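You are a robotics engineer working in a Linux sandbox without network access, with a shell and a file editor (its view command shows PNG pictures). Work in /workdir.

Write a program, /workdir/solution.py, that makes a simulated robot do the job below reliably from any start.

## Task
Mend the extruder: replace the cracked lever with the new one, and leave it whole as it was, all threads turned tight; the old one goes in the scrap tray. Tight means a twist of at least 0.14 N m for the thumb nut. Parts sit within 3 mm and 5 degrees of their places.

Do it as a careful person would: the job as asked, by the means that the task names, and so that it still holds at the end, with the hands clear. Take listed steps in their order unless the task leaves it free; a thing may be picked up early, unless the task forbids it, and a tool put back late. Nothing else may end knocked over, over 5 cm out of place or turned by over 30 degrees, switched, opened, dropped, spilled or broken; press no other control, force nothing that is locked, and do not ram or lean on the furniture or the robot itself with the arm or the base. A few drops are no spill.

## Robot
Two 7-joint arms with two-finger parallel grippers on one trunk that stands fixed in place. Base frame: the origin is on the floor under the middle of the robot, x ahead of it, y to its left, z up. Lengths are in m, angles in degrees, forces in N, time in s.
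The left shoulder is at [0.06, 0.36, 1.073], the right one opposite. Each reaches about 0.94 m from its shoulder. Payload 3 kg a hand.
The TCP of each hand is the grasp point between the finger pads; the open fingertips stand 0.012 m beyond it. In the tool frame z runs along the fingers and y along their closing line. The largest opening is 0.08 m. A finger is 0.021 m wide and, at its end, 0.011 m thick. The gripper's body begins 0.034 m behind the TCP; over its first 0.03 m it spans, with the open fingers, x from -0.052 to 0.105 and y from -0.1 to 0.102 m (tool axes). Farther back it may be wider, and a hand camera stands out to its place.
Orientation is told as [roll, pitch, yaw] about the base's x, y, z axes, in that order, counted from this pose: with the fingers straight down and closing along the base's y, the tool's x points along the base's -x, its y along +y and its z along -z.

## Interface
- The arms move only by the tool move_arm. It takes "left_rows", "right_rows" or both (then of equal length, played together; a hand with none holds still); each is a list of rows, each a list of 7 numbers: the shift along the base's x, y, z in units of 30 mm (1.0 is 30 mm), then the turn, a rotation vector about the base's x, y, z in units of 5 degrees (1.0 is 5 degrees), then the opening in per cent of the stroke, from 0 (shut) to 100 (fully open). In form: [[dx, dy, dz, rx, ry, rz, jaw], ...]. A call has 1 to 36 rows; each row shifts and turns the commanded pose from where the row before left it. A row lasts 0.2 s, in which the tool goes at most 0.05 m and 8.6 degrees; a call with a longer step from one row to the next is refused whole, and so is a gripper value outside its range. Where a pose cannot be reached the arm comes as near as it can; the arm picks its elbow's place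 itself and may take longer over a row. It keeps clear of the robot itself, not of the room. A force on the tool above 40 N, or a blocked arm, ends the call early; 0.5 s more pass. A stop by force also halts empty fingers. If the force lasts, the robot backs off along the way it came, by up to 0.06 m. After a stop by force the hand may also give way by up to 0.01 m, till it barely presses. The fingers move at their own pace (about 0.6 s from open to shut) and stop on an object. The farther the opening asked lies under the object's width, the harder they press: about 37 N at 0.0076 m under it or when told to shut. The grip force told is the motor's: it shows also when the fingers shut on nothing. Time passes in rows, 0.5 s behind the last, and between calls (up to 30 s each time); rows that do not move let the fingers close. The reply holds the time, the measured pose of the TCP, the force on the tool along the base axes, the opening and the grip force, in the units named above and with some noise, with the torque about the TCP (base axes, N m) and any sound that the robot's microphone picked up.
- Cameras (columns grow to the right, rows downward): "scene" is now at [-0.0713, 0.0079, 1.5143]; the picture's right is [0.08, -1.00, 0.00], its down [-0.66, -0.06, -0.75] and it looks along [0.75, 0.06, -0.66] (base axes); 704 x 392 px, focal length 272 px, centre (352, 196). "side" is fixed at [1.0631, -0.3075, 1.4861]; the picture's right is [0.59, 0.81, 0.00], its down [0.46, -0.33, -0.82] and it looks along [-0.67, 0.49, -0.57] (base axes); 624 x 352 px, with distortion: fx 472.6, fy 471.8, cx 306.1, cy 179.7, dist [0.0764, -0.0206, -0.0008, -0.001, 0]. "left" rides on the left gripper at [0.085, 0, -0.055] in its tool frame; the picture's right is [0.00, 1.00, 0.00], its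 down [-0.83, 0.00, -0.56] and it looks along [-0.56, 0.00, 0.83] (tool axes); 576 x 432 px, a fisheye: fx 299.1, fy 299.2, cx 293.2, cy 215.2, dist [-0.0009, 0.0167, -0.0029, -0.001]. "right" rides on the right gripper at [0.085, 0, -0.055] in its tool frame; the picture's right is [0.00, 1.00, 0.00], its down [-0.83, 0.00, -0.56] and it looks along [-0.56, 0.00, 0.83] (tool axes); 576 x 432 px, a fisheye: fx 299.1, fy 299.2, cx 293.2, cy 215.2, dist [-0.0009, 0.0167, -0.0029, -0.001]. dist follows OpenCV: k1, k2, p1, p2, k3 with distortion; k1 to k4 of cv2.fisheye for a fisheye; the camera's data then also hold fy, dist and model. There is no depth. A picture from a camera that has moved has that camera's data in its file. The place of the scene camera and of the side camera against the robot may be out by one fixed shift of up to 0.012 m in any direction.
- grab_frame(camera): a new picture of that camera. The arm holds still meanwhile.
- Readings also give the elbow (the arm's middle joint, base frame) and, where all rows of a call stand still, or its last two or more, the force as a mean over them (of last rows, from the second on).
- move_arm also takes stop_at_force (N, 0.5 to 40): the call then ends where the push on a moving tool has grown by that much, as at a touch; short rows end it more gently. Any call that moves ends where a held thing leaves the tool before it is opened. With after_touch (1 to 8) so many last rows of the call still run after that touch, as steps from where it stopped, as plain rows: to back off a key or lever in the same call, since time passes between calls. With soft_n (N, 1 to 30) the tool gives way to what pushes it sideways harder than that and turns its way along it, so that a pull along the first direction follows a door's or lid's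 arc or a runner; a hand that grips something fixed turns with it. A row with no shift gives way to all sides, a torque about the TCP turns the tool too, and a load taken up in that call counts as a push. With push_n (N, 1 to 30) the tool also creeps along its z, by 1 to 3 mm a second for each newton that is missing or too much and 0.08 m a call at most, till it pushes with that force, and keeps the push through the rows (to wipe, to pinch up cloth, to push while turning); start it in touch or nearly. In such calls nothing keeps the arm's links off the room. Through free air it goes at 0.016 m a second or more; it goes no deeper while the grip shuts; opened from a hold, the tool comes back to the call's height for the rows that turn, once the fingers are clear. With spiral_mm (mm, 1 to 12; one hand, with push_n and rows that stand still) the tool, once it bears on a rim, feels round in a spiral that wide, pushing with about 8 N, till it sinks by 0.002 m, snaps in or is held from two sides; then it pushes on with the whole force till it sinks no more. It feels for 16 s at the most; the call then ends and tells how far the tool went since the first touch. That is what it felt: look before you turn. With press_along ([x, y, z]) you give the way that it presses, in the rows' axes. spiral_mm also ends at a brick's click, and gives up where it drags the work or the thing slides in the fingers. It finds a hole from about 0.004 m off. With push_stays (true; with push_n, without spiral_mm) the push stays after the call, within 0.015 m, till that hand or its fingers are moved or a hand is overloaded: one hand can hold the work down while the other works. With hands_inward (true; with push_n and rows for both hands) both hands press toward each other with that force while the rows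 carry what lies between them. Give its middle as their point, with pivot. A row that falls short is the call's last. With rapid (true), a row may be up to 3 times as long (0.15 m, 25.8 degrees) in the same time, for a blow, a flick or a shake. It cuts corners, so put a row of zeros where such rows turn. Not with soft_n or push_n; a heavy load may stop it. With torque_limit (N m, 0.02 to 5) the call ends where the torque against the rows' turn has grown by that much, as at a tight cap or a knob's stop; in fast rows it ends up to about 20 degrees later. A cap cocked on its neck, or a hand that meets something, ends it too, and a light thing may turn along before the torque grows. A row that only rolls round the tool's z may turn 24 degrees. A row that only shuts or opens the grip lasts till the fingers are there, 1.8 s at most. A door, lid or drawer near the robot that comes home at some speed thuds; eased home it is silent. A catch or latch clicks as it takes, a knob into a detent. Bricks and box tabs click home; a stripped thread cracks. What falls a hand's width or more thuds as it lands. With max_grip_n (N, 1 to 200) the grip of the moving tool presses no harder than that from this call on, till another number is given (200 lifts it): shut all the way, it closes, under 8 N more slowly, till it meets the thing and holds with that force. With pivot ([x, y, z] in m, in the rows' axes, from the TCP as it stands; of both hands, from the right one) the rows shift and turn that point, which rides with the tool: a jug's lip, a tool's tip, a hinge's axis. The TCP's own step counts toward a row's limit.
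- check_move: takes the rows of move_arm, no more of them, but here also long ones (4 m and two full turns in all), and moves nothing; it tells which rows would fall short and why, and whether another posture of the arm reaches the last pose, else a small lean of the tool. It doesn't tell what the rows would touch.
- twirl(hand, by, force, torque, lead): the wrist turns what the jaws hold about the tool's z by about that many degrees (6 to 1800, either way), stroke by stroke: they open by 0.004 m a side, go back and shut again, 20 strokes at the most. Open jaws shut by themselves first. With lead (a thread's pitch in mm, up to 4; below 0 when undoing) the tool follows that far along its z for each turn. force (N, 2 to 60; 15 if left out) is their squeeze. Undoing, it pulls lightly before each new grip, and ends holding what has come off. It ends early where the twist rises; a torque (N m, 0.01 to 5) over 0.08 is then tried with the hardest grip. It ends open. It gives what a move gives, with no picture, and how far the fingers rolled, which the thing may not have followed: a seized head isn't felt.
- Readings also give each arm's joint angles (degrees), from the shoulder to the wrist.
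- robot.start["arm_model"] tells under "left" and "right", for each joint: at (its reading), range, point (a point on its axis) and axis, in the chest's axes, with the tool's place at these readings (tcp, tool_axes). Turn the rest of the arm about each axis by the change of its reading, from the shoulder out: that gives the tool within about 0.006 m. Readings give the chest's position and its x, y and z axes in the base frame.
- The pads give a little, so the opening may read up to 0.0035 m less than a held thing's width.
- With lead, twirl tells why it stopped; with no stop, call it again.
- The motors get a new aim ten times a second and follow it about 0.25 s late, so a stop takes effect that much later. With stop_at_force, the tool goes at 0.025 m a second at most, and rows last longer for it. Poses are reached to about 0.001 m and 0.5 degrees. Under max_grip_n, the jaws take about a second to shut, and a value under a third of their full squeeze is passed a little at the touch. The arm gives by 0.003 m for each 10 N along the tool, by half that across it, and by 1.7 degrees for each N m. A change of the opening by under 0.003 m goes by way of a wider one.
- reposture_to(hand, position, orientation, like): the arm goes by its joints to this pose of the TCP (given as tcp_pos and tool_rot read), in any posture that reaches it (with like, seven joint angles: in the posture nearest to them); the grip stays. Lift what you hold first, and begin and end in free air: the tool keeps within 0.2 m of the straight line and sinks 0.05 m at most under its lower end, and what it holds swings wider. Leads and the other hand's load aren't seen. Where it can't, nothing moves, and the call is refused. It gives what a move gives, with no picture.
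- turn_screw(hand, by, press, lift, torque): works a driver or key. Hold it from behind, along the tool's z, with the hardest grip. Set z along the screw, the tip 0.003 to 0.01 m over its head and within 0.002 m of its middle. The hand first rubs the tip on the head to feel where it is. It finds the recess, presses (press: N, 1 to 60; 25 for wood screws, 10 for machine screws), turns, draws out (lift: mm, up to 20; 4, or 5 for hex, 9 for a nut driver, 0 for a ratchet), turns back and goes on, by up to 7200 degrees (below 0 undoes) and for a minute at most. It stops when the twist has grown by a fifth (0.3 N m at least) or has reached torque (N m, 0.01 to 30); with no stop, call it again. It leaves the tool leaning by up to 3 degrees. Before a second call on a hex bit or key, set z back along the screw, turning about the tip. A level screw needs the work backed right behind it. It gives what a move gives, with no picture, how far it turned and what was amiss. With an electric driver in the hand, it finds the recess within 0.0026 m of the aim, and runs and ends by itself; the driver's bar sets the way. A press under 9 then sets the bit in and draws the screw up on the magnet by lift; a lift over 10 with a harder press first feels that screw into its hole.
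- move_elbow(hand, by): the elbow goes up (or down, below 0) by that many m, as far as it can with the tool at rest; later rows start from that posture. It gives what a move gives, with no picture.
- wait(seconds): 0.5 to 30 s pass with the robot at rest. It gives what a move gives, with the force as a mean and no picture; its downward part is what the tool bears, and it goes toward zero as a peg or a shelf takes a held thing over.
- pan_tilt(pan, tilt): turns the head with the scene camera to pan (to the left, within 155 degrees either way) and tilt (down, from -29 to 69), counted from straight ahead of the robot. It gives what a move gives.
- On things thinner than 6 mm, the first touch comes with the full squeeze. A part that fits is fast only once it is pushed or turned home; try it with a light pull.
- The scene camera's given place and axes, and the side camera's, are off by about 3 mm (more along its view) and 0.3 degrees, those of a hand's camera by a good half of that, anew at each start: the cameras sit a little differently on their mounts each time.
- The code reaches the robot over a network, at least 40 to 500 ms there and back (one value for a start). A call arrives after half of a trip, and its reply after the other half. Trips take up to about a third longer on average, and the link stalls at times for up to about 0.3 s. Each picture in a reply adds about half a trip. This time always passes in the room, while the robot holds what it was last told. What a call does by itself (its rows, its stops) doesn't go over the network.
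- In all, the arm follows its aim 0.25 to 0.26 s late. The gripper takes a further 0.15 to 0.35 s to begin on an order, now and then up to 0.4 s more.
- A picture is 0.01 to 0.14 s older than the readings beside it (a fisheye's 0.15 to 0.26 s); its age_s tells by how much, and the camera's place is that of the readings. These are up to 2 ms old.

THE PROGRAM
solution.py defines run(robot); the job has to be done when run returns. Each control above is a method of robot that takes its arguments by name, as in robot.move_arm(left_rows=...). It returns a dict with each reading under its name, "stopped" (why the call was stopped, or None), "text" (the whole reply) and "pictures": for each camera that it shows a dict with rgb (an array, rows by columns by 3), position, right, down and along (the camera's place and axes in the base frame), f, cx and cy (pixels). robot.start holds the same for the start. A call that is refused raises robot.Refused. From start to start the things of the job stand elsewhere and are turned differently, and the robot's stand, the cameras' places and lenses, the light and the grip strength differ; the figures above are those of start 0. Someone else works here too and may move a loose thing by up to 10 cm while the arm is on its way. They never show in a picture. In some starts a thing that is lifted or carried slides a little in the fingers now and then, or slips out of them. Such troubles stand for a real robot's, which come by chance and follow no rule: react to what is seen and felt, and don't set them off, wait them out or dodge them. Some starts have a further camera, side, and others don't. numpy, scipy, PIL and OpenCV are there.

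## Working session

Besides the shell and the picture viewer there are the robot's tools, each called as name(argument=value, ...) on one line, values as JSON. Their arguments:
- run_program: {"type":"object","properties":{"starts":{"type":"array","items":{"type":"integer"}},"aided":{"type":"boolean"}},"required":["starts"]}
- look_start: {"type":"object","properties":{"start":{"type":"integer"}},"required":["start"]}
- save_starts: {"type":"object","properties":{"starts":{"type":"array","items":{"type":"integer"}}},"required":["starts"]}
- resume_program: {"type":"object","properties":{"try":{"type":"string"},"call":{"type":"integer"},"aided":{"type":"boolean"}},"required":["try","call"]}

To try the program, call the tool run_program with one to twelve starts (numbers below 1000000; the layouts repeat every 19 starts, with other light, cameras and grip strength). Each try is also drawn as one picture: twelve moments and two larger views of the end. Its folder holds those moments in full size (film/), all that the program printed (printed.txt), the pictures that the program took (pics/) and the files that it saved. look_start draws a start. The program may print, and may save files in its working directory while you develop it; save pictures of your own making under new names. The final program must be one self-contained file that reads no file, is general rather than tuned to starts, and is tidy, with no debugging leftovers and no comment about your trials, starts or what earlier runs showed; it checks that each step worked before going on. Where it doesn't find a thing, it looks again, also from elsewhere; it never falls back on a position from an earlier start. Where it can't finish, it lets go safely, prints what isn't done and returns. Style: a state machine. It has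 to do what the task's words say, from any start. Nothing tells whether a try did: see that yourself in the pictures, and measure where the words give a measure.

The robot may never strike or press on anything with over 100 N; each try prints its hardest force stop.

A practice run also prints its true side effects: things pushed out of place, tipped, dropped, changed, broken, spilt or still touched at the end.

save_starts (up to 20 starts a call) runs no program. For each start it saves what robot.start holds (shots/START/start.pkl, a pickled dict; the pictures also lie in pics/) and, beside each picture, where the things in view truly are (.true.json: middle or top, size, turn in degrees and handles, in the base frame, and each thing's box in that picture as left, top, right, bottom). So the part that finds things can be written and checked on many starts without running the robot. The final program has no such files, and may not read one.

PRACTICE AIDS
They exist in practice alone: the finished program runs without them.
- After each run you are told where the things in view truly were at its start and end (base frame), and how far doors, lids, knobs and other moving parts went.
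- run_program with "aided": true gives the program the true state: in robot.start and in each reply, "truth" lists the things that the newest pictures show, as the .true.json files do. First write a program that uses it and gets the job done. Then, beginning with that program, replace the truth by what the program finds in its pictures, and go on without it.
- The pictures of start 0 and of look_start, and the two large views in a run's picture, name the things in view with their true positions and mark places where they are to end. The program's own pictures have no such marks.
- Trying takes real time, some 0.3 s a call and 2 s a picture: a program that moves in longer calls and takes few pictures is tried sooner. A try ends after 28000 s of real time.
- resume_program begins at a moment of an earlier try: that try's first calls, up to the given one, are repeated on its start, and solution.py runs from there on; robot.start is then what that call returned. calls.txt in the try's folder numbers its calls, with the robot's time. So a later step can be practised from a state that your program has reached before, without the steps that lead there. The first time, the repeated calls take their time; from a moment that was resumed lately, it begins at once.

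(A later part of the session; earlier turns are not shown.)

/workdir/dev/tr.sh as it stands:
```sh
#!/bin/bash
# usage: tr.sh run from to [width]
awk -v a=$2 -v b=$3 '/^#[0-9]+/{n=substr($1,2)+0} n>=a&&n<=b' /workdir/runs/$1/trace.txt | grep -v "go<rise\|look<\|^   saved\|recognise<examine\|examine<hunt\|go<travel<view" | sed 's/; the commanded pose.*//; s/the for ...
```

run_program(starts=[63,46,50,41,53], aided=true)

```text
start 63: the program ran to its end; ended at 822 s after 435 calls; force stops 0; side effects: none; picture: runs/032_start63/film.png
truly, at the start (base frame, m): new lever middle [0.467, -0.15, 0.906], turned -44.0 degrees; extruder cover middle [0.595, -0.058, 0.975], turned -135.0 degrees; drive gear middle [0.593, -0.055, 0.96], turned -135.0 degrees; thumb nut middle [0.605, -0.025, 0.979], turned -135.0 degrees; thumb nut middle [0.563, -0.068, 0.979], turned -135.0 degrees; cracked lever middle [0.592, -0.08, 0.96], turned -135.0 degrees; scrap tray top [0.602, -0.165, 0.904], turned -138.0 degrees; glass cleaner bottle trigger middle [0.807, -0.523, 1.08], turned to -0.0 degrees (shut 0.0, open 20.0); scrap tray middle [0.602, -0.165, 0.911], turned -138.0 degrees; cleaning cloth middle [0.725, -0.332, 0.901]; printed cube middle [0.76, -0.173, 0.91], turned 13.0 degrees; glass cleaner bottle middle [0.82, -0.495, 1.012], turned 65.0 degrees; printed cube middle [0.803, -0.216, 0.91], turned 50.0 degrees; printed knob middle [0.866, -0.265, 0.913], turned 87.0 degrees; sanding block middle [0.827, -0.148, 0.915], turned -55.0 degrees; printed bracket middle [0.866, -0.081, 0.92], turned -61.0 degrees
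truly, at the end (base frame, m): new lever middle [0.592, -0.08, 0.96], turned -135.0 degrees; extruder cover middle [0.596, -0.058, 0.975], turned -135.0 degrees; drive gear middle [0.593, -0.055, 0.96], turned -135.0 degrees; thumb nut middle [0.605, -0.025, 0.979], turned 40.0 degrees; thumb nut middle [0.563, -0.068, 0.979], turned -17.0 degrees; cracked lever middle [0.602, -0.163, 0.91], turned -139.0 degrees; scrap tray top [0.602, -0.165, 0.904], turned -138.0 degrees
truly, parts that move: glass cleaner bottle trigger turns from 0 (shut) to 20 (open) degrees: -0 at the start, -0 to -0 on the way, -0 at the end
Setback (undo the thumb nuts): stopped in row 24 (right hand): the held thing left the tool; the commanded pos
SLIDE #144 cover 20 deg 4.3 mm
SLIDE #165 cracked lever -13 deg 5.3 mm
SLIDE #187 new lever -10 deg 3.9 mm
SLIDE #212 cover 15 deg 3.0 mm
SLIDE #237 thumb nut 17 deg 4.2 mm
Setback (tighten the thumb nuts): stopped in row 5 (right hand): the force on the tool changed by as much as w
SLIDE #262 thumb nut -12 deg 4.0 mm
SLIDE #321 thumb nut -16 deg 5.5 mm
Setback (tighten the thumb nuts): stopped in row 4 (right hand): the force on the tool changed by as much as w
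SLIDE #347 thumb nut 14 deg 3.9 mm
The extruder is mended.

start 46: the program ran to its end; ended at 744 s after 375 calls; force stops 0; side effects: none; picture: runs/032_start46/film.png
truly, at the start (base frame, m): new lever middle [0.552, -0.028, 0.906], turned -2.0 degrees; extruder cover middle [0.666, 0.084, 0.975], turned -135.0 degrees; thumb nut middle [0.676, 0.116, 0.979], turned -135.0 degrees; thumb nut middle [0.634, 0.074, 0.979], turned -135.0 degrees; cracked lever middle [0.663, 0.062, 0.96], turned -135.0 degrees; scrap tray top [0.72, -0.03, 0.904], turned -135.0 degrees; cleaning cloth middle [0.796, -0.191, 0.901]; glass cleaner bottle trigger middle [0.878, -0.381, 1.08], turned to -0.0 degrees (shut 0.0, open 20.0); scrap tray middle [0.72, -0.03, 0.911], turned -135.0 degrees; glass cleaner bottle middle [0.891, -0.353, 1.012], turned 65.0 degrees; printed cube middle [0.831, -0.032, 0.91], turned 13.0 degrees; printed cube middle [0.873, -0.074, 0.91], turned 50.0 degrees; printed knob middle [0.937, -0.124, 0.913], turned 87.0 degrees; sanding block middle [0.898, -0.007, 0.915], turned -55.0 degrees; printed block middle [0.955, -0.247, 0.917], turned -135.0 degrees
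truly, at the end (base frame, m): new lever middle [0.662, 0.062, 0.96], turned -135.0 degrees; extruder cover middle [0.667, 0.084, 0.975], turned -135.0 degrees; drive gear middle [0.663, 0.086, 0.96], turned -135.0 degrees; thumb nut middle [0.676, 0.116, 0.979], turned -176.0 degrees; thumb nut middle [0.634, 0.074, 0.979], turned -95.0 degrees; cracked lever middle [0.72, -0.027, 0.91], turned -135.0 degrees; scrap tray top [0.72, -0.03, 0.904], turned -135.0 degrees
truly, parts that move: glass cleaner bottle trigger turns from 0 (shut) to 20 (open) degrees: -0 at the start, -0 to -0 on the way, -0 at the end
SLIDE #128 cover 20 deg 4.1 mm
SLIDE #148 cracked lever 20 deg 5.0 mm
SLIDE #190 cover 18 deg 3.6 mm
SLIDE #216 thumb nut 17 deg 3.9 mm
SLIDE #236 thumb nut -16 deg 4.7 mm
The extruder is mended.

start 50: the program ran to its end; ended at 480 s after 277 calls; force stops 0; side effects: sf arm is still touched; picture: runs/032_start50/film.png
truly, at the start (base frame, m): new lever middle [0.648, 0.071, 0.906], turned 55.0 degrees; extruder cover middle [0.56, -0.023, 0.975], turned -135.0 degrees; drive gear middle [0.557, -0.02, 0.96], turned -135.0 degrees; thumb nut middle [0.57, 0.01, 0.979], turned -135.0 degrees; thumb nut middle [0.528, -0.033, 0.979], turned -135.0 degrees; cracked lever middle [0.557, -0.045, 0.96], turned -135.0 degrees; scrap tray top [0.551, -0.198, 0.904], turned -139.0 degrees; glass cleaner bottle trigger middle [0.772, -0.487, 1.08], turned to -0.0 degrees (shut 0.0, open 20.0); glass cleaner bottle middle [0.785, -0.46, 1.012], turned 65.0 degrees; cleaning cloth middle [0.69, -0.297, 0.901]; scrap tray middle [0.551, -0.198, 0.911], turned -139.0 degrees; printed cube middle [0.767, -0.18, 0.91], turned 50.0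 degrees; printed cube middle [0.725, -0.138, 0.91], turned 13.0 degrees; printed knob middle [0.831, -0.23, 0.913], turned 87.0 degrees; printed block middle [0.849, -0.354, 0.917], turned -135.0 degrees; wing nut middle [0.908, -0.542, 1.117], turned -128.0 degrees
truly, at the end (base frame, m): new lever middle [0.597, 0.035, 1.107], turned 78.0 degrees; extruder cover middle [0.71, -0.038, 0.908], turned -90.0 degrees; drive gear middle [0.557, -0.02, 0.96], turned -135.0 degrees; thumb nut middle [0.63, -0.101, 0.906], turned -167.0 degrees; thumb nut middle [0.47, -0.102, 0.906], turned 139.0 degrees; cracked lever middle [0.55, -0.196, 0.91], turned -139.0 degrees; scrap tray top [0.551, -0.198, 0.904], turned -139.0 degrees; printed cube middle [0.725, -0.138, 0.91], turned 13.0 degrees; printed bracket middle [0.831, -0.046, 0.92], turned -61.0 degrees; sanding block middle [0.792, -0.113, 0.915], turned -55.0 degrees; scrap tray middle [0.551, -0.198, 0.911], turned -139.0 degrees; printed gear middle [0.88, 0.004, 0.904], turned -135.0 degrees; printed cube middle [0.767, -0.18, 0.91], turned 50.0 degrees; printed bracket middle [0.891, -0.134, 0.92], turned -24.0 degrees; printed gear middle [0.923, -0.06, 0.904], turned -98.0 degrees; plywood coaster middle [0.969, 0.062, 0.909], turned -133.0 degrees
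truly, parts that move: glass cleaner bottle trigger turns from 0 (shut) to 20 (open) degrees: -0 at the start, -0 to -0 on the way, -0 at the end
SLIDE #152 cracked lever -15 deg 4.2 mm
SLIDE #174 new lever 13 deg 2.9 mm
Setback (fit the new lever): the right arm did not arrive
SLIDE #179 new lever 11 deg 3.1 mm
Setback (fit the new lever): the right arm did not arrive
Setback (recover): the right arm did not arrive
Setback (recover): the right arm did not arrive
Setback (recover): the right arm did not arrive
Setback (recover): the right arm did not arrive
Setback (recover): the right arm did not arrive
Setback (recover): the right arm did not arrive
Setback (recover): the right arm did not arrive
Setback (recover): the right arm did not arrive
Setback (recover): the right arm did not arrive
Setback (recover): the right arm did not arrive
Setback (recover): the right arm did not arrive
Setback (recover): the right arm did not arrive
Setback (withdraw): the right arm did not arrive
Setback (withdraw): the right arm did not arrive
Setback (withdraw): the right arm did not arrive
Setback (withdraw): the right arm did not arrive
Setback (withdraw): the right arm did not arrive
Setback (withdraw): the right arm did not arrive
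Setback (withdraw): the right arm did not arrive
Setback (withdraw): the right arm did not arrive
Setback (withdraw): the right arm did not arrive
Setback (withdraw): the right arm did not arrive
Setback (withdraw): the right arm did not arrive
Setback (withdraw): the right arm did not arrive
Not done: fit the new lever; refit the cover; tighten the thumb nuts; inspect the work

start 41: the program ran to its end; ended at 747 s after 402 calls; force stops 0; side effects: none; picture: runs/032_start41/film.png
truly, at the start (base frame, m): new lever middle [0.469, -0.04, 0.906], turned -137.0 degrees; extruder cover middle [0.595, 0.013, 0.975], turned -135.0 degrees; thumb nut middle [0.605, 0.045, 0.979], turned -135.0 degrees; thumb nut middle [0.563, 0.003, 0.979], turned -135.0 degrees; cracked lever middle [0.592, -0.009, 0.96], turned -135.0 degrees; scrap tray top [0.55, -0.119, 0.904], turned 80.0 degrees; glass cleaner bottle trigger middle [0.807, -0.452, 1.08], turned to -0.0 degrees (shut 0.0, open 20.0); scrap tray middle [0.55, -0.119, 0.911], turned 80.0 degrees; cleaning cloth middle [0.725, -0.261, 0.901]; glass cleaner bottle middle [0.82, -0.424, 1.012], turned 65.0 degrees; printed cube middle [0.76, -0.103, 0.91], turned 13.0 degrees; printed cube middle [0.803, -0.145, 0.91], turned 50.0 degrees
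truly, at the end (base frame, m): new lever middle [0.592, -0.009, 0.96], turned -135.0 degrees; extruder cover middle [0.596, 0.013, 0.975], turned -135.0 degrees; drive gear middle [0.593, 0.016, 0.96], turned -135.0 degrees; thumb nut middle [0.605, 0.045, 0.979], turned -66.0 degrees; thumb nut middle [0.563, 0.003, 0.979], turned -37.0 degrees; cracked lever middle [0.534, -0.148, 0.91], turned -99.0 degrees; scrap tray top [0.535, -0.151, 0.904], turned 81.0 degrees
truly, parts that move: glass cleaner bottle trigger turns from 0 (shut) to 20 (open) degrees: -0 at the start, -0 to -0 on the way, -0 at the end
SLIDE #131 cover 15 deg 5.6 mm
SLIDE #152 cracked lever 13 deg 5.4 mm
SLIDE #198 new lever 16 deg 5.8 mm
SLIDE #226 cover 22 deg 4.0 mm
SLIDE #296 thumb nut 19 deg 4.0 mm
Setback (tighten the thumb nuts): the thumb nut is not where it was
SLIDE #320 thumb nut -11 deg 3.4 mm
The extruder is mended.

start 53: the program ran to its end; ended at 777 s after 432 calls; force stops 0; side effects: none; picture: runs/032_start53/film.png
truly, at the start (base frame, m): new lever middle [0.506, 0.037, 0.906], turned -80.0 degrees; extruder cover middle [0.631, 0.119, 0.975], turned -135.0 degrees; drive gear middle [0.628, 0.122, 0.96], turned -135.0 degrees; thumb nut middle [0.641, 0.151, 0.979], turned -135.0 degrees; thumb nut middle [0.598, 0.109, 0.979], turned -135.0 degrees; cracked lever middle [0.627, 0.097, 0.96], turned -135.0 degrees; scrap tray top [0.652, -0.017, 0.904], turned -2.0 degrees; glass cleaner bottle trigger middle [0.843, -0.346, 1.08], turned to -0.0 degrees (shut 0.0, open 20.0); cleaning cloth middle [0.76, -0.155, 0.901]; scrap tray middle [0.652, -0.017, 0.911], turned -2.0 degrees; glass cleaner bottle middle [0.856, -0.318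, 1.012], turned 65.0 degrees; printed cube middle [0.795, 0.004, 0.91], turned 13.0 degrees; printed cube middle [0.838, -0.039, 0.91], turned 50.0 degrees; printed knob middle [0.902, -0.088, 0.913], turned 87.0 degrees; printed block middle [0.919, -0.212, 0.917], turned -135.0 degrees; sanding block middle [0.863, 0.028, 0.915], turned -55.0 degrees
truly, at the end (base frame, m): new lever middle [0.628, 0.096, 0.96], turned -134.0 degrees; extruder cover middle [0.631, 0.118, 0.975], turned -135.0 degrees; drive gear middle [0.628, 0.122, 0.96], turned -135.0 degrees; thumb nut middle [0.641, 0.151, 0.979], turned -66.0 degrees; thumb nut middle [0.598, 0.109, 0.979], turned 7.0 degrees; cracked lever middle [0.65, -0.019, 0.91], turned -2.0 degrees; scrap tray top [0.652, -0.017, 0.904], turned -2.0 degrees; measuring jug middle [0.637, -0.65, 1.032], turned 15.0 degrees
truly, parts that move: glass cleaner bottle trigger turns from 0 (shut) to 20 (open) degrees: -0 at the start, -0 to -0 on the way, -0 at the end
SLIDE #133 cover 12 deg 3.9 mm
SLIDE #171 new lever 11 deg 3.9 mm
SLIDE #199 cover 12 deg 4.0 mm
SLIDE #224 thumb nut 20 deg 5.1 mm
Setback (tighten the thumb nuts): stopped in row 6 (left hand): the force on the tool changed by as much as wa
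SLIDE #309 thumb nut 14 deg 2.6 mm
Setback (tighten the thumb nuts): stopped in row 5 (left hand): the force on the tool changed by as much as wa
SLIDE #334 thumb nut 18 deg 4.6 mm
Setback (tighten the thumb nuts): stopped in row 2 (left hand): the force on the tool changed by as much as wa
The extruder is mended.
```

```bash
cd /workdir; dev/tr.sh 032_start50 184 200 330 | grep -v "fit \|TRUE" | head -40; grep -B2 "^Setback" runs/032_start{63,53}/trace.txt | grep "#" | cut -c19-150
```

```text
#184 354.6 R go<take n1 d[-0.33 1.9 -1.76] r0 | [666.9 101.3 944.2] [-0.3, 10.9, 54.1] F[-0.1, 0.3, 0.0] T0.0 g22.0/0 j7 -12
#185 356.7 R go<take n6 d[ 0.17 -0.7 -28.36] r0 | [667.7 100.3 915.5] [0.1, 11.4, 54.2] F[-0.7, -0.1, 0.5] T-0.01 g22.0/0 j7 -10
#186 357.9 R shift<align<take n2 d[-0.63 0.3 0. ] r0 | [666.4 100.4 915.4] [0.0, 11.4, 54.2] F[0.8, 0.1, 0.2] T-0.03 g22.0/0 j7 -10
#187 359.1 R shift<align<take n2 d[0.67 0.2 0. ] r0 | [667.4 100.4 916.1] [0.0, 11.4, 54.2] F[-0.8, 1.1, -0.4] T-0.01 g22.0/0 j7 -11
#188 360.4 R shift<set_fingers<take n1 d[0. 0. 0.] r0 | [667.4 100.5 916.2] [0.0, 11.4, 54.2] F[0.09, -0.06, -0.17] T-0.01 g9.9/39 j7 -11
#189 362.1 R shift<take n4 d[ 0. 0. 20.] r0 | [666.9 99.7 935.9] [0.0, 11.4, 54.2] F[-0.2, -0.4, -0.3] T0.02 g9.9/39 j7 -12
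 plan direct new lever 0.0s cost 1.3 right grip [72.48 0. 13.26] lean [0. 0. 0.] yaw 0 -> uv [18.07 12.85 60. ] 0
Recover
#193 372.5 R shift<is_held_back<recover n6 d[0. 0. 8.] r0 | [657.9 107.1 954.6] [0.4, 10.4, 75.9] F[-0.5, -0.7, -0.4] T0.01 g9.9/39 j7 -35
 plan direct new lever 0.0s cost 3.1 right grip [73.08 0.42 16.44] lean [ 0.14 12. 0. ] yaw 0 -> uv [176.38 -18.17 6. ] -105
#197 382.9 R go<travel<lay_down n9 d[-247.33 -207.07 16.05] r44 | [ 645.1 97.8 1025.5] [0.4, 10.5, 76.8] F[-0.1, 0.5, -0.1] T-0.03 g9.7/39 j7 -37 !right hand out of reach, approached as far as the arm can: row 1 (row 1: joint 4 at its end (1 is at the shoulder); short by 0.029 m and 4.0 degrees)
#198 383.9 R go<travel<lay_down n8 d[-242.53 -202.37 15.85] r44 | [ 645. 97. 1026.7] [0.5, 10.8, 76.9] F[0.1, 0.0, 0.0] T-0.04 g9.7/39 j7 -37 !right hand out of reach, approached as far as the arm can: row 1 (row 1: joint 4 at its end (1 is at the shoulder); short by 0.039 m and 5.0 degrees)
Setback (recover): the right arm did not arrive
#199 385.9 R shift<is_held_back<recover n6 d[0. 0. 8.] r0 | [ 644.1 97.7 1034.2] [0.5, 10.8, 76.9] F[0.7, 1.0, 0.3] T-0.03 g9.7/39 j7 -36
race.txt-#68 129.2 R carry<hover<carry_out n24 d[103.94 -75.03 -60.63] r-103 | [ 708.8 -101.1  941.9] [0.1, -0.3, 120.4] F[-0.4, 0.4
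race.txt-#243 469.3 R go<take<carry_out n6 d[  0.12   0.37 -27.73] r2 | [ 709.4 -101.2  933.5] [0.0, 16.7, 113.7] F[1.4, -0.5, 1.4] 
race.txt-#327 623.1 R go<take<carry_out n1 d[-1.12 -1.79 -0.06] r0 | [644.3  57.3 947.2] [0.3, -15.8, 102.5] F[-0.5, 0.4, -0.1] T0.0
race.txt-#328 624.5 R go<take<carry_out n6 d[  0.18   1.11 -28.06] r-0 | [644.8  58.9 941.3] [0.6, -15.4, 102.4] F[0.8, 2.8, 1.5] T0
race.txt-#230 415.6 L go<take<carry_out n6 d[  0.19   1.   -26.65] r-0 | [684.4 238.  925.3] [-0.1, 19.2, -89.6] F[0.2, 0.6, -0.3] T
race.txt-#315 569.0 L go<take<carry_out n6 d[  0.27   0.77 -28.37] r1 | [730.6 189.  935.3] [-0.1, 13.5, -119.2] F[0.8, 0.1, 0.3] T-
race.txt-#340 611.4 L go<take<carry_out n1 d[-1.7  -1.08  1.96] r0 | [730.8 189.  947. ] [0.4, 17.9, -117.6] F[4.0, 2.1, 1.1] T-0.09
race.txt-#341 612.4 L go<take<carry_out n6 d[ -0.1   -1.28 -27.64] r-0 | [730.2 188.2 947.4] [-0.2, 17.8, -118.0] F[0.5, 1.1, 0.3] T
```

```bash
cd /workdir; ls; wc -l src/*; cat src/00_head.py src/40_arm.py
```

```text
dev
pics
runs
shots
solution.py
src
src_bak_ctx4
src_bak_ctx5a
src_bak_ctx6a
src_bak_ctx7a
src_bak_ctx7b
src_bak_ctx8a
start0
v
     8 src/00_head.py
    87 src/10_geometry.py
   166 src/20_shapes.py
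   389 src/30_vision.py
   178 src/40_arm.py
   488 src/50_bench.py
   462 src/60_worker.py
   277 src/70_job.py
  2055 total
"""Mends the extruder: the cracked lever goes in the scrap tray and the new one takes its place.

The things are found by fitting their shapes to the hand cameras' pictures. A
state machine undoes the thumb nuts, lifts the cover, swaps the levers, refits
the cover and tightens the nuts. Each step is checked by sight or by feel; one
that did not work is taken up again from what is then seen.
"""



# ---------------------------------------------------------------------------
# Arms
# ---------------------------------------------------------------------------

STROKE = 0.08
ROW_SHIFT, ROW_TURN, MOST_ROWS = 0.03, 5.0, 36
STEEPEST_TURN, STEEPEST_ROLL = 8.2, 23.5
WRIST_MIDDLE, WRIST_SPAN = -57.0, 147.0
WRIST_BEHIND, WRIST_ASIDE, WRIST_REACH = 0.207, 0.088, 0.714


class Setback(Exception):
    """A step did not work out."""


def lean_and_yaw(tool):
    """Splits a tool's orientation into a lean from fingers down and the yaw that follows it."""
    axis = np.cross(-UP, tool[:3, 2])
    lean = unit(axis) * math.degrees(math.atan2(np.linalg.norm(axis), -tool[2, 2]))
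    yaw = yaw_of(pose(turn=-lean) @ tool @ FINGERS_DOWN)
    return apply(flat(0, 0, 0, -yaw), lean), yaw


class Arm:
    """One arm with its gripper and its camera."""

    def __init__(self, robot, side):
        self.robot, self.side, self.reply = robot, side, robot.start
        self.sense = 1 if side == "left" else -1
        model = robot.start["arm_model"][side]
        self.shoulder = np.dot(model["point"][1], robot.start["chest axes"]) + robot.start["chest position"]
        self.wrist_range = model["range"][6]
        self.opening = STROKE
        self.mount, self.calibrated, self.woods = np.eye(4), False, []

    def reading(self, name):
        return np.array(self.reply[f"{self.side}_{name}"], float)

    @property
    def tool(self):
        turn = Rotation.from_euler("xyz", self.reading("tool_rot"), degrees=True).as_rotvec(degrees=True)
        return pose(self.reading("tcp_pos"), turn) @ FINGERS_DOWN

    @property
    def gap(self):
        return float(self.reading("finger_gap"))

    @property
    def wrist(self):
        return float(self.reading("joint angles")[6])

    def posture(self, tools):
        """For tool poses: the last joint's angle with the elbow up, and how far the arm is stretched."""
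        along, ahead = tools[..., :3, 2], -tools[..., :3, 0]
        flange = tools[..., :3, 3] - WRIST_BEHIND * along - self.shoulder
        forearm = unit(flange * (1, 1, 0)) - 0.3 * UP
        radial = unit(forearm - (forearm * along).sum(-1, keepdims=True) * along)
        angle = np.degrees(np.arctan2((np.cross(ahead, radial) * along).sum(-1), (radial * ahead).sum(-1)))
        wrist = WRIST_MIDDLE + wrap(self.sense * angle - WRIST_MIDDLE)
        return wrist, np.linalg.norm(flange - WRIST_ASIDE * radial, axis=-1)

    def strain(self, tools):
        """How awkward tool poses are for this arm; infinite where it can't take them."""
        wrist, reach = self.posture(tools)
        wound = np.abs(wrist - WRIST_MIDDLE)
        cost = 0.5 * ramp(reach, 0.55, WRIST_REACH) + 2 * ramp(reach, 0.68, WRIST_REACH)
        cost = cost + 0.2 * wound / WRIST_SPAN + 2 * ramp(wound, WRIST_SPAN - 25, WRIST_SPAN)
        return np.where((reach < WRIST_REACH) & (wound < WRIST_SPAN) & (tools[..., 2, 2] < -0.35), cost, np.inf)

    def within_reach(self, tool):
        """The tool pose, drawn towards the shoulder if the arm is too short for it."""
        excess = max(0, self.posture(tool)[1] - WRIST_REACH)
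        return flat(*1.1 * excess * unit((self.shoulder - tool[:3, 3]) * (1, 1, 0))) @ tool

    def room(self, way):
        """How far the wrist can turn anticlockwise (way 1) or clockwise (way -1), seen from above."""
        low, high = self.wrist_range
        return high - 16 - self.wrist if way * self.sense > 0 else self.wrist - low - 20

    def holds(self, width):
        return -2.8 * MM < self.gap - width < 1.8 * MM

    def is_wound_up(self):
        """True if the shoulder has turned nearly as far as it can."""
        return abs(self.reading("joint angles")[0]) > 120

    def is_at(self, target):
        return np.linalg.norm((self.tool - target)[:3, 3]) < 5 * MM and angle_between(self.tool, target) < 2

    def play(self, poses, **options):
        """Moves from the first pose through the others, as far as it can reach. True if something stopped the arm."""
        jaw = 100 * self.opening / STROKE
        for first in range(0, len(poses) - 1, MOST_ROWS):
            leg = poses[first:first + MOST_ROWS + 1]
            rows = [np.r_[(end - start)[:3, 3] / ROW_SHIFT, turn_between(start, end) / ROW_TURN, jaw].tolist()
                    for start, end in zip(leg, leg[1:])]
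            self.reply = self.robot.move_arm(**{f"{self.side}_rows": rows}, **options)
            if self.reply["stopped"] or not self.is_at(leg[-1]):
                break
        return bool(self.reply["stopped"])

    def path_to(self, target, step):
        """A straight path that turns the way for which the wrist has room."""
        start = self.tool
        (lean, yaw), (end_lean, end_yaw) = lean_and_yaw(start), lean_and_yaw(target)
        wrist, end_wrist = self.posture(start)[0], self.posture(target)[0]
        swing = wrap(end_yaw - yaw)
        if abs(wrap(end_wrist - wrist)) > 20:
            unwinding = self.sense * (end_wrist - self.wrist)
            swing = unwinding + wrap(swing - unwinding)
        shift = (target - start)[:3, 3]
        turn = abs(swing) + np.linalg.norm(end_lean - lean)
        count = max(1, math.ceil(np.linalg.norm(shift) / step), math.ceil(turn / STEEPEST_TURN))
        between = [flat(*start[:3, 3] + share * shift, yaw + share * swing)
                   @ pose(turn=lean + share * (end_lean - lean)) @ FINGERS_DOWN
                   for share in np.arange(1, count) / count]
        return [start, *map(self.within_reach, between), target]

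    def follow(self, poses, **options):
        """Moves by the steps from each pose to the next, through free air."""
        if self.play(poses, **options):
            raise Setback(self.reply["stopped"])

    def go(self, target, step=0.04, **options):
        """Goes to a pose through free air."""
        for _ in range(2):
            self.follow(self.path_to(target, step), **options)
            if self.is_at(target):
                return
        raise Setback(f"the {self.side} arm did not arrive")

    def shift(self, vector, step=0.01, rest=0, **options):
        """Shifts the tool and stands still for `rest` rows. True if something stopped it."""
        count = max(1, math.ceil(np.linalg.norm(vector) / step))
        shares = np.r_[np.linspace(0, 1, count + 1), np.ones(rest)]
        return self.play([flat(*share * np.asarray(vector)) @ self.tool for share in shares], **options)

    def roll(self, angle, step=STEEPEST_ROLL, axis=None, rest=0, **options):
        """Turns about the upright through the TCP or another point. True if something stopped it."""
        start = self.tool
        axis = start[:3, 3] if axis is None else axis
        shares = np.r_[np.linspace(0, 1, max(1, math.ceil(abs(angle) / step)) + 1), np.ones(rest)]
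        return self.play([about(axis, share * angle * UP) @ start for share in shares], **options)

    def align(self, point, over, within):
        """Brings a point that rides with the tool right over a point of the room."""
        for _ in range(2):
            error = (over - apply(self.tool, point)) * (1, 1, 0)
            if np.linalg.norm(error) < within:
                return
            self.shift(error, rest=1)

    def set_fingers(self, opening, squeeze=200):
        self.opening = opening
        self.shift(np.zeros(3), max_grip_n=squeeze)

    def is_held_back(self):
        """Rises a little. True if something holds the tool back."""
        return self.shift(0.008 * UP, step=1.5 * MM, stop_at_force=4)

    def feel_round(self):
        """Presses lightly and moves in a small spiral till what it holds sinks in."""
        self.play([self.tool] * 2, push_n=3, spiral_mm=3)

    def look(self):
        self.reply = self.robot.wait(seconds=0.5)
        return Picture(self.robot.grab_frame(camera=self.side)["pictures"][self.side], self)

    def raise_elbow(self):
        """Frees the wrist's range again if the elbow has sunk to the side."""
        if abs(wrap(self.wrist - self.posture(self.tool)[0])) > 16:
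            self.reply = self.robot.move_elbow(hand=self.side, by=0.1)

    def park(self):
        self.raise_elbow()
        self.go(flat(*self.shoulder + (0.33, 0.04 * self.sense, 0.18)) @ FINGERS_DOWN)
```

```bash
cd /workdir; cat src/60_worker.py
```

```text
# ---------------------------------------------------------------------------
# Looking, taking, putting and turning
# ---------------------------------------------------------------------------

GUARD, TOUCH = 6.0, 2.0

# The views for calibrating: the wrist's angle, the tool's lean and the cover's distance beyond the TCP.
CLOSE_VIEWS = ((-160, (0, 0, 0), 0.058), (-105, (20, 0, 0), 0.08), (-50, (0, 20, 0), 0.07),
               (5, (-20, 0, 0), 0.08), (55, (0, 0, 0), 0.058))

# A nut looks nearly the same either way up; it is taken for upside down only if that fits clearly better.
UPRIGHT_BONUS = 0.07

# How far off a held part may be, in mm and degrees in the tool's axes.
AS_GRIPPED, SLID = (3, 0.3, 0.5, 0.3, 0.5, 0.5), (4, 0.3, 4, 0.5, 6, 0.7)

NUT_GRIP, NUT_WIDTH, NUT_OPENING = 14 * MM, 19.5 * MM, 25.5 * MM
LONGEST_STROKE, RUNNING_SQUEEZE = 290, 18
SEATING_TWIST, WANTED_TWIST = 0.1, 0.24


class Worker:
    """The two arms at the bench. One works at a time while the other stands aside."""

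    def __init__(self, robot):
        self.arms = [Arm(robot, side) for side in ("left", "right")]
        self.arm = self.bench = None
        self.failures = collections.Counter()

    @property
    def load(self):
        return next((part for part in self.bench.parts if part.arm), None) if self.bench else None

    # -- Getting about --------------------------------------------------------

    def use(self, arm):
        if arm is not self.arm:
            self.rise()
            for other in self.arms:
                if other is not arm:
                    other.park()
            self.arm = arm
        if self.bench and not arm.calibrated:
            self.calibrate()

    def arm_costs(self, part):
        if self.load:
            return {self.arm: 0}
        return {arm: 0.7 * (arm is not self.arm) + 0.7 * (not arm.calibrated) + self.failures[arm, part]
                for arm in self.arms}

    def clear_height(self, tool):
        """The TCP's height at which a hand so turned passes over the extruder with its load."""
        hanging = apply(tool, corners_of(hand_shape(self.arm.opening)))
        if self.load:
            hanging = np.vstack([hanging, apply(tool @ self.load.held, corners_of(self.load.shape))])
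        return self.bench.level + TRAVEL_HEIGHT + max(0, tool[2, 3] - hanging[:, 2].min() - 0.02)

    def rise(self, height=0):
        if self.arm and self.bench:
            here = self.arm.tool
            missing = max(height, self.clear_height(here)) - here[2, 3]
            if missing > 4 * MM:
                self.arm.go(self.arm.within_reach(raised(here, missing)))

    def travel(self, target):
        """Goes up, across and down to a pose."""
        arm, height = self.arm, self.clear_height(target)
        if apart(arm.tool, target) > 0.012 or angle_between(arm.tool, target) > 12:
            self.rise(height)
            arm.raise_elbow()
            arm.go(arm.within_reach(raised(target, max(0, height - target[2, 3]))))
            if target[2, 3] >= height:
                return
        arm.go(target, step=0.015, stop_at_force=2 * GUARD)

    def carry(self, part, target):
        """Takes the tool with its load to a pose, no higher than it must go."""
        arm = self.arm
        for _ in range(3):
            arm.raise_elbow()
            arm.follow(Planner(self.bench, part, {}).carrying_path(target))
            if arm.is_at(target):
                return
        raise Setback(f"the {arm.side} arm did not arrive")

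    # -- Looking --------------------------------------------------------------

    def viewpoint(self, arm, point, offset, lean=(0, 0, 0), wrist=None):
        """The easiest tool pose that has a point at about this offset from the TCP, and its cost."""
        offsets = np.array(offset) - [(0, 0, 0), (0.06, 0, 0), (0.12, 0, 0)]
        tools = np.array([[flat(*point, yaw) @ FINGERS_DOWN @ pose(turn=lean) @ flat(*-offset)
                           for yaw in range(0, 360, 10)] for offset in offsets])
        costs = arm.strain(tools) + np.abs(arm.posture(tools)[0] - (arm.wrist if wrist is None else wrist)) / 90
        costs += [[0], [3], [6]]
        return costs.min(), tools.reshape(-1, 4, 4)[costs.argmin()]

    def view(self, point, offset, lean=(0, 0, 0), wrist=None):
        """A picture of a point by the working arm, or None if it can't get there."""
        cost, tool = self.viewpoint(self.arm, point, np.add(offset, (0, 0.07 * bool(self.load), 0)), lean, wrist)
        if cost == np.inf:
            return None
        if not self.load:
            self.arm.opening = STROKE
        self.travel(tool)
        return self.arm.look()

    def view_by_any_arm(self, point, offset, wrist=None):
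        costs = self.arm_costs(None)
        self.use(min(costs, key=lambda arm: 3 * costs[arm] + self.viewpoint(arm, point, offset)[0]))
        return self.view(point, offset, wrist=wrist)

    def calibrate(self):
        """Finds the working arm's camera mount, and the extruder's exact place, from views all round it."""
        arm, bench = self.arm, self.bench
        top = apply(bench.extruder, (0, 0, 0.07))
        views = CLOSE_VIEWS if arm.wrist < WRIST_MIDDLE else CLOSE_VIEWS[::-1]
        pictures = [self.view(top, (0.02, 0, distance), lean, wrist) for wrist, lean, distance in views]
        pictures = [picture for picture in pictures if picture]
        shape = FRAME + [piece.shifted(*part.seat) for part in bench.parts if part.seat for piece in part.shape]
        known = any(other.calibrated for other in self.arms)
        found = calibrate(arm, pictures, shape, bench.extruder, 0.3 if known else 6) if len(pictures) > 2 else NO_FIT
        if found.quality < SURE:
            raise Setback(f"the {arm.side} camera does not show the extruder clearly")
        arm.calibrated = True
        bench.put_extruder(found.place)

    def survey(self):
        """Looks at the bench from three sides for the loose things and for bare wood."""
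        bench = self.bench
        pictures = self.views_round(bench.extruder[:3, 3], (-0.02, 0, 0.23), 3)
        for part in bench.parts:
            if part.lost:
                guesses = [place for picture in pictures for place in bench.candidates(part, picture)[:2]]
                self.recognise(part, pictures, guesses)
        for picture in pictures:
            bench.note_colours(picture)

    def recognise(self, part, pictures, guesses, spread=LYING, least=SURE):
        """Takes the best of the guesses as the part's place if the pictures bear it out."""
        def fitted(guess):
            ways_up = [guess, guess @ NUT_TURNED_OVER] if part in self.bench.nuts else [guess]
            return max((fit(pictures, part.shape, place, self.bench.scene(part), spread) for place in ways_up),
                       key=lambda entry: entry.quality + UPRIGHT_BONUS * entry.place[2, 2])

        fits = best_first(map(fitted, guesses), least)
        if fits:
            part.lies_at(fits[0].place, self.bench.seat_at(part, fits[0].place))
        return bool(fits)

    def sight(self, part, picture):
        """Looks for a part where it was, then in all of a close picture. It is lost if it isn't there."""
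        if not self.recognise(part, [picture], [part.place]):
            part.lose()
            near = [place for place in self.bench.candidates(part, picture) if apart(place, picture.camera) < 0.17]
            self.recognise(part, [picture], near[:3])
        return not part.lost

    def views_round(self, point, offset, count):
        """Pictures of a point from several sides."""
        wrists = WRIST_MIDDLE + np.linspace(-1, 1, count) * (20 + 30 * count)
        wrists = wrists if self.arm.wrist < WRIST_MIDDLE else wrists[::-1]
        return list(filter(None, [self.view_by_any_arm(point, offset, wrist) for wrist in wrists]))

    def hunt(self, part):
        """Looks for a lost part from place to place and checks each likely one from close by."""
        bench = self.bench
        last = bench.extruder[:3, 3] if part.rest is None else np.r_[part.centre[:2], bench.level]
        around = [apply(bench.extruder, (*spot, 0)) for spot in disc(0, 0, 0.14, 4)]
        for spot in [last] + sorted(around, key=lambda spot: np.linalg.norm(spot - last)):
            pictures = self.views_round(spot, (0, 0, 0.2), 3)
            suspects = bench.suspects(part, pictures, spot) if pictures else []
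            for _ in range(2):
                if suspects:
                    point = apply(suspects[0], part.middle)
                    is_near = [np.linalg.norm(apply(place, part.middle) - point) < 0.02 for place in suspects]
                    near = list(itertools.compress(suspects, is_near))
                    suspects = list(itertools.compress(suspects, np.logical_not(is_near)))
                    close = self.views_round(point, (0.04, 0, 0.11), 2)
                    if close and self.examine(part, close, near):
                        return
        raise Setback(f"the {part.name} is nowhere to be seen")

    def examine(self, part, pictures, guesses):
        """Recognises a part as lying flat near one of the guesses, unless it clearly leans."""
        scene = self.bench.scene(part)
        leaning = best_first((fit(pictures, part.shape, guess, scene, ASKEW) for guess in guesses), SURE)[:2]
        level = [self.bench.settled(part, place) for place in guesses + [entry.place for entry in leaning]]
        least = max([SURE] + [entry.quality - 0.08 for entry in leaning])
        return (self.recognise(part, pictures, level, LYING, min(least, PLAIN + 0.1))
                or self.recognise(part, pictures, [entry.place for entry in leaning], ASKEW))

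    def check_hold(self, part):
        """Feels and looks how a part sits in the fingers. Gives the picture, unless it doesn't show that."""
        arm = self.arm
        picture = arm.look()
        if not arm.holds(part.width):
            raise Setback(f"the {part.name} has slipped out")

        def fitted(guess, spread):
            return fit([picture], part.shape, guess, self.bench.scene(part), spread, arm.tool, (10, 6, 3, 2, 2))

        best = fitted(part.place, AS_GRIPPED)
        if best.quality < PLAIN:
            guesses = [arm.tool @ pose((0, 0, sunk), (0, pitch, 0)) @ part.held
                       for sunk in (0, 6 * MM) for pitch in (0, 14, -14, 28, -28, 45, -45)]
            slid = best_first((fitted(fitted(guess, SLID).place, SLID) for guess in guesses), best.quality + 0.15)
            best = slid[0] if slid else best
        if best.quality > 0.4:
            part.held = inverse(arm.tool) @ best.place
        return picture if best.quality > 0.3 else None

    # -- Taking and putting ---------------------------------------------------

    def take(self, part, move):
        """Looks at a part from just above and lifts it, unless it no longer lies as planned."""
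        self.use(move.arm)
        arm, grip, planned = self.arm, move.grip, part.place
        arm.opening = grip.opening
        self.travel(raised(planned @ grip.tool, HOVER))
        if not self.sight(part, arm.look()):
            raise Setback(f"the {part.name} is not where it was")
        target = part.place @ grip.tool
        if apart(target, planned @ grip.tool) > 6 * MM or angle_between(planned, part.place) > 10:
            return
        if apart(target, arm.tool) > 1.5 * MM or angle_between(target, arm.tool) > 2:
            arm.go(raised(target, HOVER))
        seat = part.seat
        part.lose()  # If the next moves fail they may have shifted it.
        part.mishaps[grip.handle] += 1
        arm.go(target, step=0.005, stop_at_force=GUARD)
        arm.align((0, 0, 0), target[:3, 3], 0.6 * MM)
        ahead, _, below = apply(inverse(arm.tool), target[:3, 3])
        arm.set_fingers(0)
        if not arm.holds(grip.width):
            arm.set_fingers(grip.opening)
            raise Setback(f"the fingers missed the {part.name}")
        part.mishaps.clear()
        part.goes_into(arm, flat(ahead, 0, below) @ grip.held, grip.width)
        if arm.shift(0.02 * UP, step=0.003 if seat else 0.005, stop_at_force=2 * GUARD):
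            if arm.holds(part.width):
                arm.shift((target[2, 3] - arm.tool[2, 3]) * UP, step=0.002, stop_at_force=GUARD)
                self.let_go(part, part.place, self.bench.seat_at(part, part.place))
            raise Setback(f"the {part.name} did not come up")

    def let_go(self, part, place, seat=None):
        """Opens the fingers and rises to where the camera shows the part well."""
        self.arm.set_fingers(part.width + RELEASE)
        part.lies_at(place, seat)
        self.arm.shift(HOVER * UP, step=0.008)

    def hover(self, part, place, height):
        """Carries a part to above a place and looks at it there. Gives no picture if it has slid by much."""
        planned = part.held
        self.carry(part, raised(place, height) @ inverse(planned))
        picture = self.check_hold(part)
        if not picture:
            raise Setback(f"the {part.name} is not seen in the fingers")
        slid = np.linalg.norm((inverse(planned) - inverse(part.held))[:3, 3])
        return picture if slid < 2.5 * MM and angle_between(planned, part.held) < 4 else None

    def height_over(self, part, place):
        return (apply(part.place, part.key) - apply(place, part.key))[2]

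    def sink(self, part, place, depth=1.2 * MM):
        """Lowers a part till it is that near its place or gets no further. True if it is all but there."""
        before, height, touched = np.inf, self.height_over(part, place), True
        while touched and depth < height < before - 0.7 * MM:
            touched = self.arm.shift(-(height + 2 * MM) * UP, step=1.2 * MM, stop_at_force=TOUCH)
            before, height = height, self.height_over(part, place)
        if not self.arm.holds(part.width):
            raise Setback(f"the {part.name} has slipped out")
        return height < depth + 2.3 * MM

    def put(self, part, place):
        """Sets a hovering part down and sees that it lies there."""
        arm = self.arm
        arm.play(arm.path_to(raised(place, 5 * MM) @ inverse(part.held), 0.004), stop_at_force=TOUCH)
        if not self.sink(part, place):
            self.check_hold(part)
            if not self.sink(part, place) and self.height_over(part, place) > 7 * MM:
                self.bench.rule_out(part.centre)
                raise Setback(f"the {part.name} does not come to rest there")
        floor = flat(*part.centre[:2], self.bench.floor_at(part.centre), yaw_of(place))
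        self.let_go(part, floor @ lying(part.shape, part.roll_at(place)))
        self.sight(part, arm.look())

    def lay_down(self, part, place):
        """Lowers the load till something touches and lets go, however it then lies."""
        self.travel(raised(place, TRAVEL_HEIGHT) @ inverse(part.held))
        self.arm.shift(-(TRAVEL_HEIGHT + 0.015) * UP, step=2 * MM, stop_at_force=TOUCH)
        self.let_go(part, part.place)
        part.lose()

    def centre_over(self, part, place):
        """Brings a part to just over its pins."""
        self.arm.go(raised(place, part.entry + 3 * MM) @ inverse(part.held), step=0.004, stop_at_force=GUARD)
        self.arm.align(apply(part.held, part.key), apply(place, part.key), 0.6 * MM)

    def insert(self, part, seat):
        """Feels a hovering part onto its pins, lets go and sees that it sits."""
        arm, place = self.arm, self.bench.seat_place(seat)
        for _ in range(3):
            self.centre_over(part, place)
            if not self.sink(part, place):
                arm.feel_round()
                self.sink(part, place)
            self.check_hold(part)
            if self.height_over(part, place) < 3.5 * MM:
                self.let_go(part, place, seat)
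                if not self.sits(part, [arm.look()]):
                    part.lose()
                    raise Setback(f"the {part.name} is not in its seat")
                return
            arm.shift((part.entry + 4 * MM - self.height_over(part, place)) * UP, step=0.004)
        raise Setback(f"the {part.name} does not go onto its pins")

    def sits(self, part, pictures):
        """True if the pictures show a part in the seat where it should be."""
        found = fit(pictures, part.shape, part.place, self.bench.scene(part), (2, 2, 2, 2, 2, 3))
        return found.quality > SURE - 0.1 and self.bench.seat_at(part, found.place) == part.seat

    # -- Righting what has fallen badly ---------------------------------------

    def hand_over(self, part, take):
        """Passes a hovering part to the other hand."""
        giver, taker, grip = self.arm, take.arm, take.grip
        try:
            taker.opening = grip.opening
            taker.go(part.place @ grip.tool @ flat(0, 0, -HOVER))
            pictures = [giver.look(), taker.look()]
            found = fit(pictures, part.shape, part.place, [(each.fingers, each.tool) for each in pictures], ASKEW)
            target = (found.place if found.quality > SURE else part.place) @ grip.tool
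            taker.go(target @ flat(0, 0, -HOVER))
            taker.go(target, step=0.005, stop_at_force=GUARD)
            taker.set_fingers(0)
            if not taker.holds(grip.width):
                raise Setback(f"the fingers missed the {part.name}")
            part.goes_into(taker, grip.held, grip.width)
            self.arm = taker
        finally:
            idle = giver if self.arm is taker else taker
            idle.set_fingers(min(idle.gap + 2 * RELEASE, STROKE))
            idle.shift(-2 * HOVER * idle.tool[:3, 2])
            idle.park()

    def drag(self, part, arm, tool, shift):
        """Draws a part along under the shut fingertips and sees where it has got to."""
        self.use(arm)
        arm.opening = 0
        self.travel(raised(tool, 0.008))
        arm.shift(-0.02 * UP, step=1.5 * MM, stop_at_force=TOUCH)
        arm.shift(shift, step=0.003, push_n=4)
        arm.shift(HOVER * UP)
        part.lies_at(flat(*shift) @ part.place)
        part.lose()

    # -- Turning nuts ---------------------------------------------------------

    def reach_for_nut(self, nut, way):
        """Brings the open fingers round a nut on its stud, square to its flats and wound up for a stroke."""
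        seat = self.bench.seat_place(nut.seat)
        tools = nut.place @ np.array([flat(0, 0, NUT_GRIP, yaw) for yaw in range(0, 360, 36)]) @ FINGERS_DOWN
        costs = self.arm_costs(nut)
        self.use(min(costs, key=lambda arm: costs[arm] + np.sort(arm.strain(raised(tools, 0.04)))[3]))
        arm = self.arm
        tool = tools[np.argmin(arm.strain(tools) + way * arm.sense * arm.posture(tools)[0] / 50)]
        tool[:2, 3] = seat[:2, 3]
        arm.opening = NUT_OPENING + 2 * MM
        self.travel(raised(tool, 0.018))
        arm.align((0, 0, 0), seat[:3, 3], 1 * MM)
        arm.go(tool, step=0.005, stop_at_force=GUARD)

    def regrip(self, nut, way, squeeze=200, stroke=LONGEST_STROKE):
        """Opens, winds back by whole flats till there is room for a stroke, and grips the nut again."""
        arm = self.arm
        if arm.opening < NUT_OPENING:
            arm.set_fingers(NUT_OPENING)
        flats = min(arm.room(-way) // 36, math.ceil((stroke - arm.room(way)) / 36))
        if flats > 0 and arm.roll(-way * 36 * flats):
            raise Setback(arm.reply["stopped"])
        risen = np.clip(nut.turned / 360 * LEAD, 0, THREAD_LENGTH)
        error = self.bench.seat_place(nut.seat)[:3, 3] + (NUT_GRIP + risen) * UP - arm.tool[:3, 3]
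        if np.linalg.norm(error) > 0.8 * MM:
            arm.shift(error)
        arm.set_fingers(0, squeeze)
        if not arm.holds(NUT_WIDTH):
            arm.set_fingers(NUT_OPENING)
            raise Setback("the fingers missed the thumb nut")

    def stroke(self, nut, way, **options):
        """Turns a nut as far as the wrist goes. True if something stopped it."""
        before = self.arm.wrist
        stopped = self.arm.roll(way * min(self.arm.room(way), LONGEST_STROKE), **options)
        nut.turned += way * abs(self.arm.wrist - before)
        return stopped

    def unscrew(self, nut):
        """Turns a nut under a light pull till it comes off its stud."""
        self.reach_for_nut(nut, 1)
        arm, seat = self.arm, self.bench.seat_place(nut.seat)
        for _ in range(10):
            self.regrip(nut, 1)
            grip_height = arm.tool[2, 3] - seat[2, 3] - min(nut.turned / 360 * LEAD, THREAD_LENGTH)
            arm.shift(1.5 * MM * UP)
            self.stroke(nut, 1, rest=3)
            if not arm.reply["stopped"] and arm.reading("mean force")[2] < -2:
                arm.shift(-0.9 * MM * UP)
            elif not arm.is_held_back():
                break
        else:
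            arm.set_fingers(NUT_OPENING)
            raise Setback("the thumb nut does not come off")
        nut.goes_into(arm, inverse(flat(0, 0, grip_height) @ FINGERS_DOWN), NUT_WIDTH)

    def start_thread(self, nut, seat):
        """Turns a hovering nut onto a stud till the thread holds against a pull."""
        arm, axis = self.arm, self.bench.seat_place(seat)[:3, 3]
        for _ in range(2):
            arm.roll(arm.room(1), STEEPEST_TURN, nut.place[:3, 3])
            place = flat(*axis, yaw_of(nut.place))
            self.centre_over(nut, place)
            self.sink(nut, place, THREAD_LENGTH + 1 * MM)
            arm.shift(-0.8 * MM * UP)
            nut.turned = THREAD_LENGTH / LEAD * 360
            self.stroke(nut, -1, step=STEEPEST_TURN, axis=nut.place[:3, 3], torque_limit=2 * SEATING_TWIST)
            if arm.is_held_back() and arm.holds(nut.width):
                arm.set_fingers(NUT_OPENING)
                nut.lies_at(flat(*axis, yaw_of(nut.place)), seat)
                return
            self.check_hold(nut)
        raise Setback("the thumb nut does not take its thread")

    def twist_home(self, nut):
        """Turns a nut on in small steps with the hardest grip. True once two steps in a row took enough twist."""
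        self.regrip(nut, -1, stroke=90)
        twists = [0]
        while len(twists) < 9:
            self.arm.roll(-7)
            twists.append(self.arm.reading("torque")[2])
            if np.mean(twists[-2:]) >= WANTED_TWIST and min(twists[-2:]) > SEATING_TWIST:
                return True
        return False

    def tighten(self, nut):
        """Runs a nut down with a light grip till it meets its seat, then twists it home."""
        arm = self.arm
        if apart(arm.tool, nut.place) > 2 * MM or arm.tool[2, 3] - nut.place[2, 3] > 0.02 or arm.tool[2, 2] > -0.9997:
            self.reach_for_nut(nut, -1)
            arm = self.arm
        for _ in range(10):
            self.regrip(nut, -1, RUNNING_SQUEEZE)
            if self.stroke(nut, -1, torque_limit=SEATING_TWIST) and self.twist_home(nut):
                nut.tight, nut.turned = True, 0
                break
        nut.rest = flat(*nut.rest[:3, 3], lean_and_yaw(arm.tool)[1])
        arm.set_fingers(NUT_OPENING)
        arm.shift(HOVER * UP, step=0.008)
        if not nut.tight:
            raise Setback("the thumb nut does not get tight")
```

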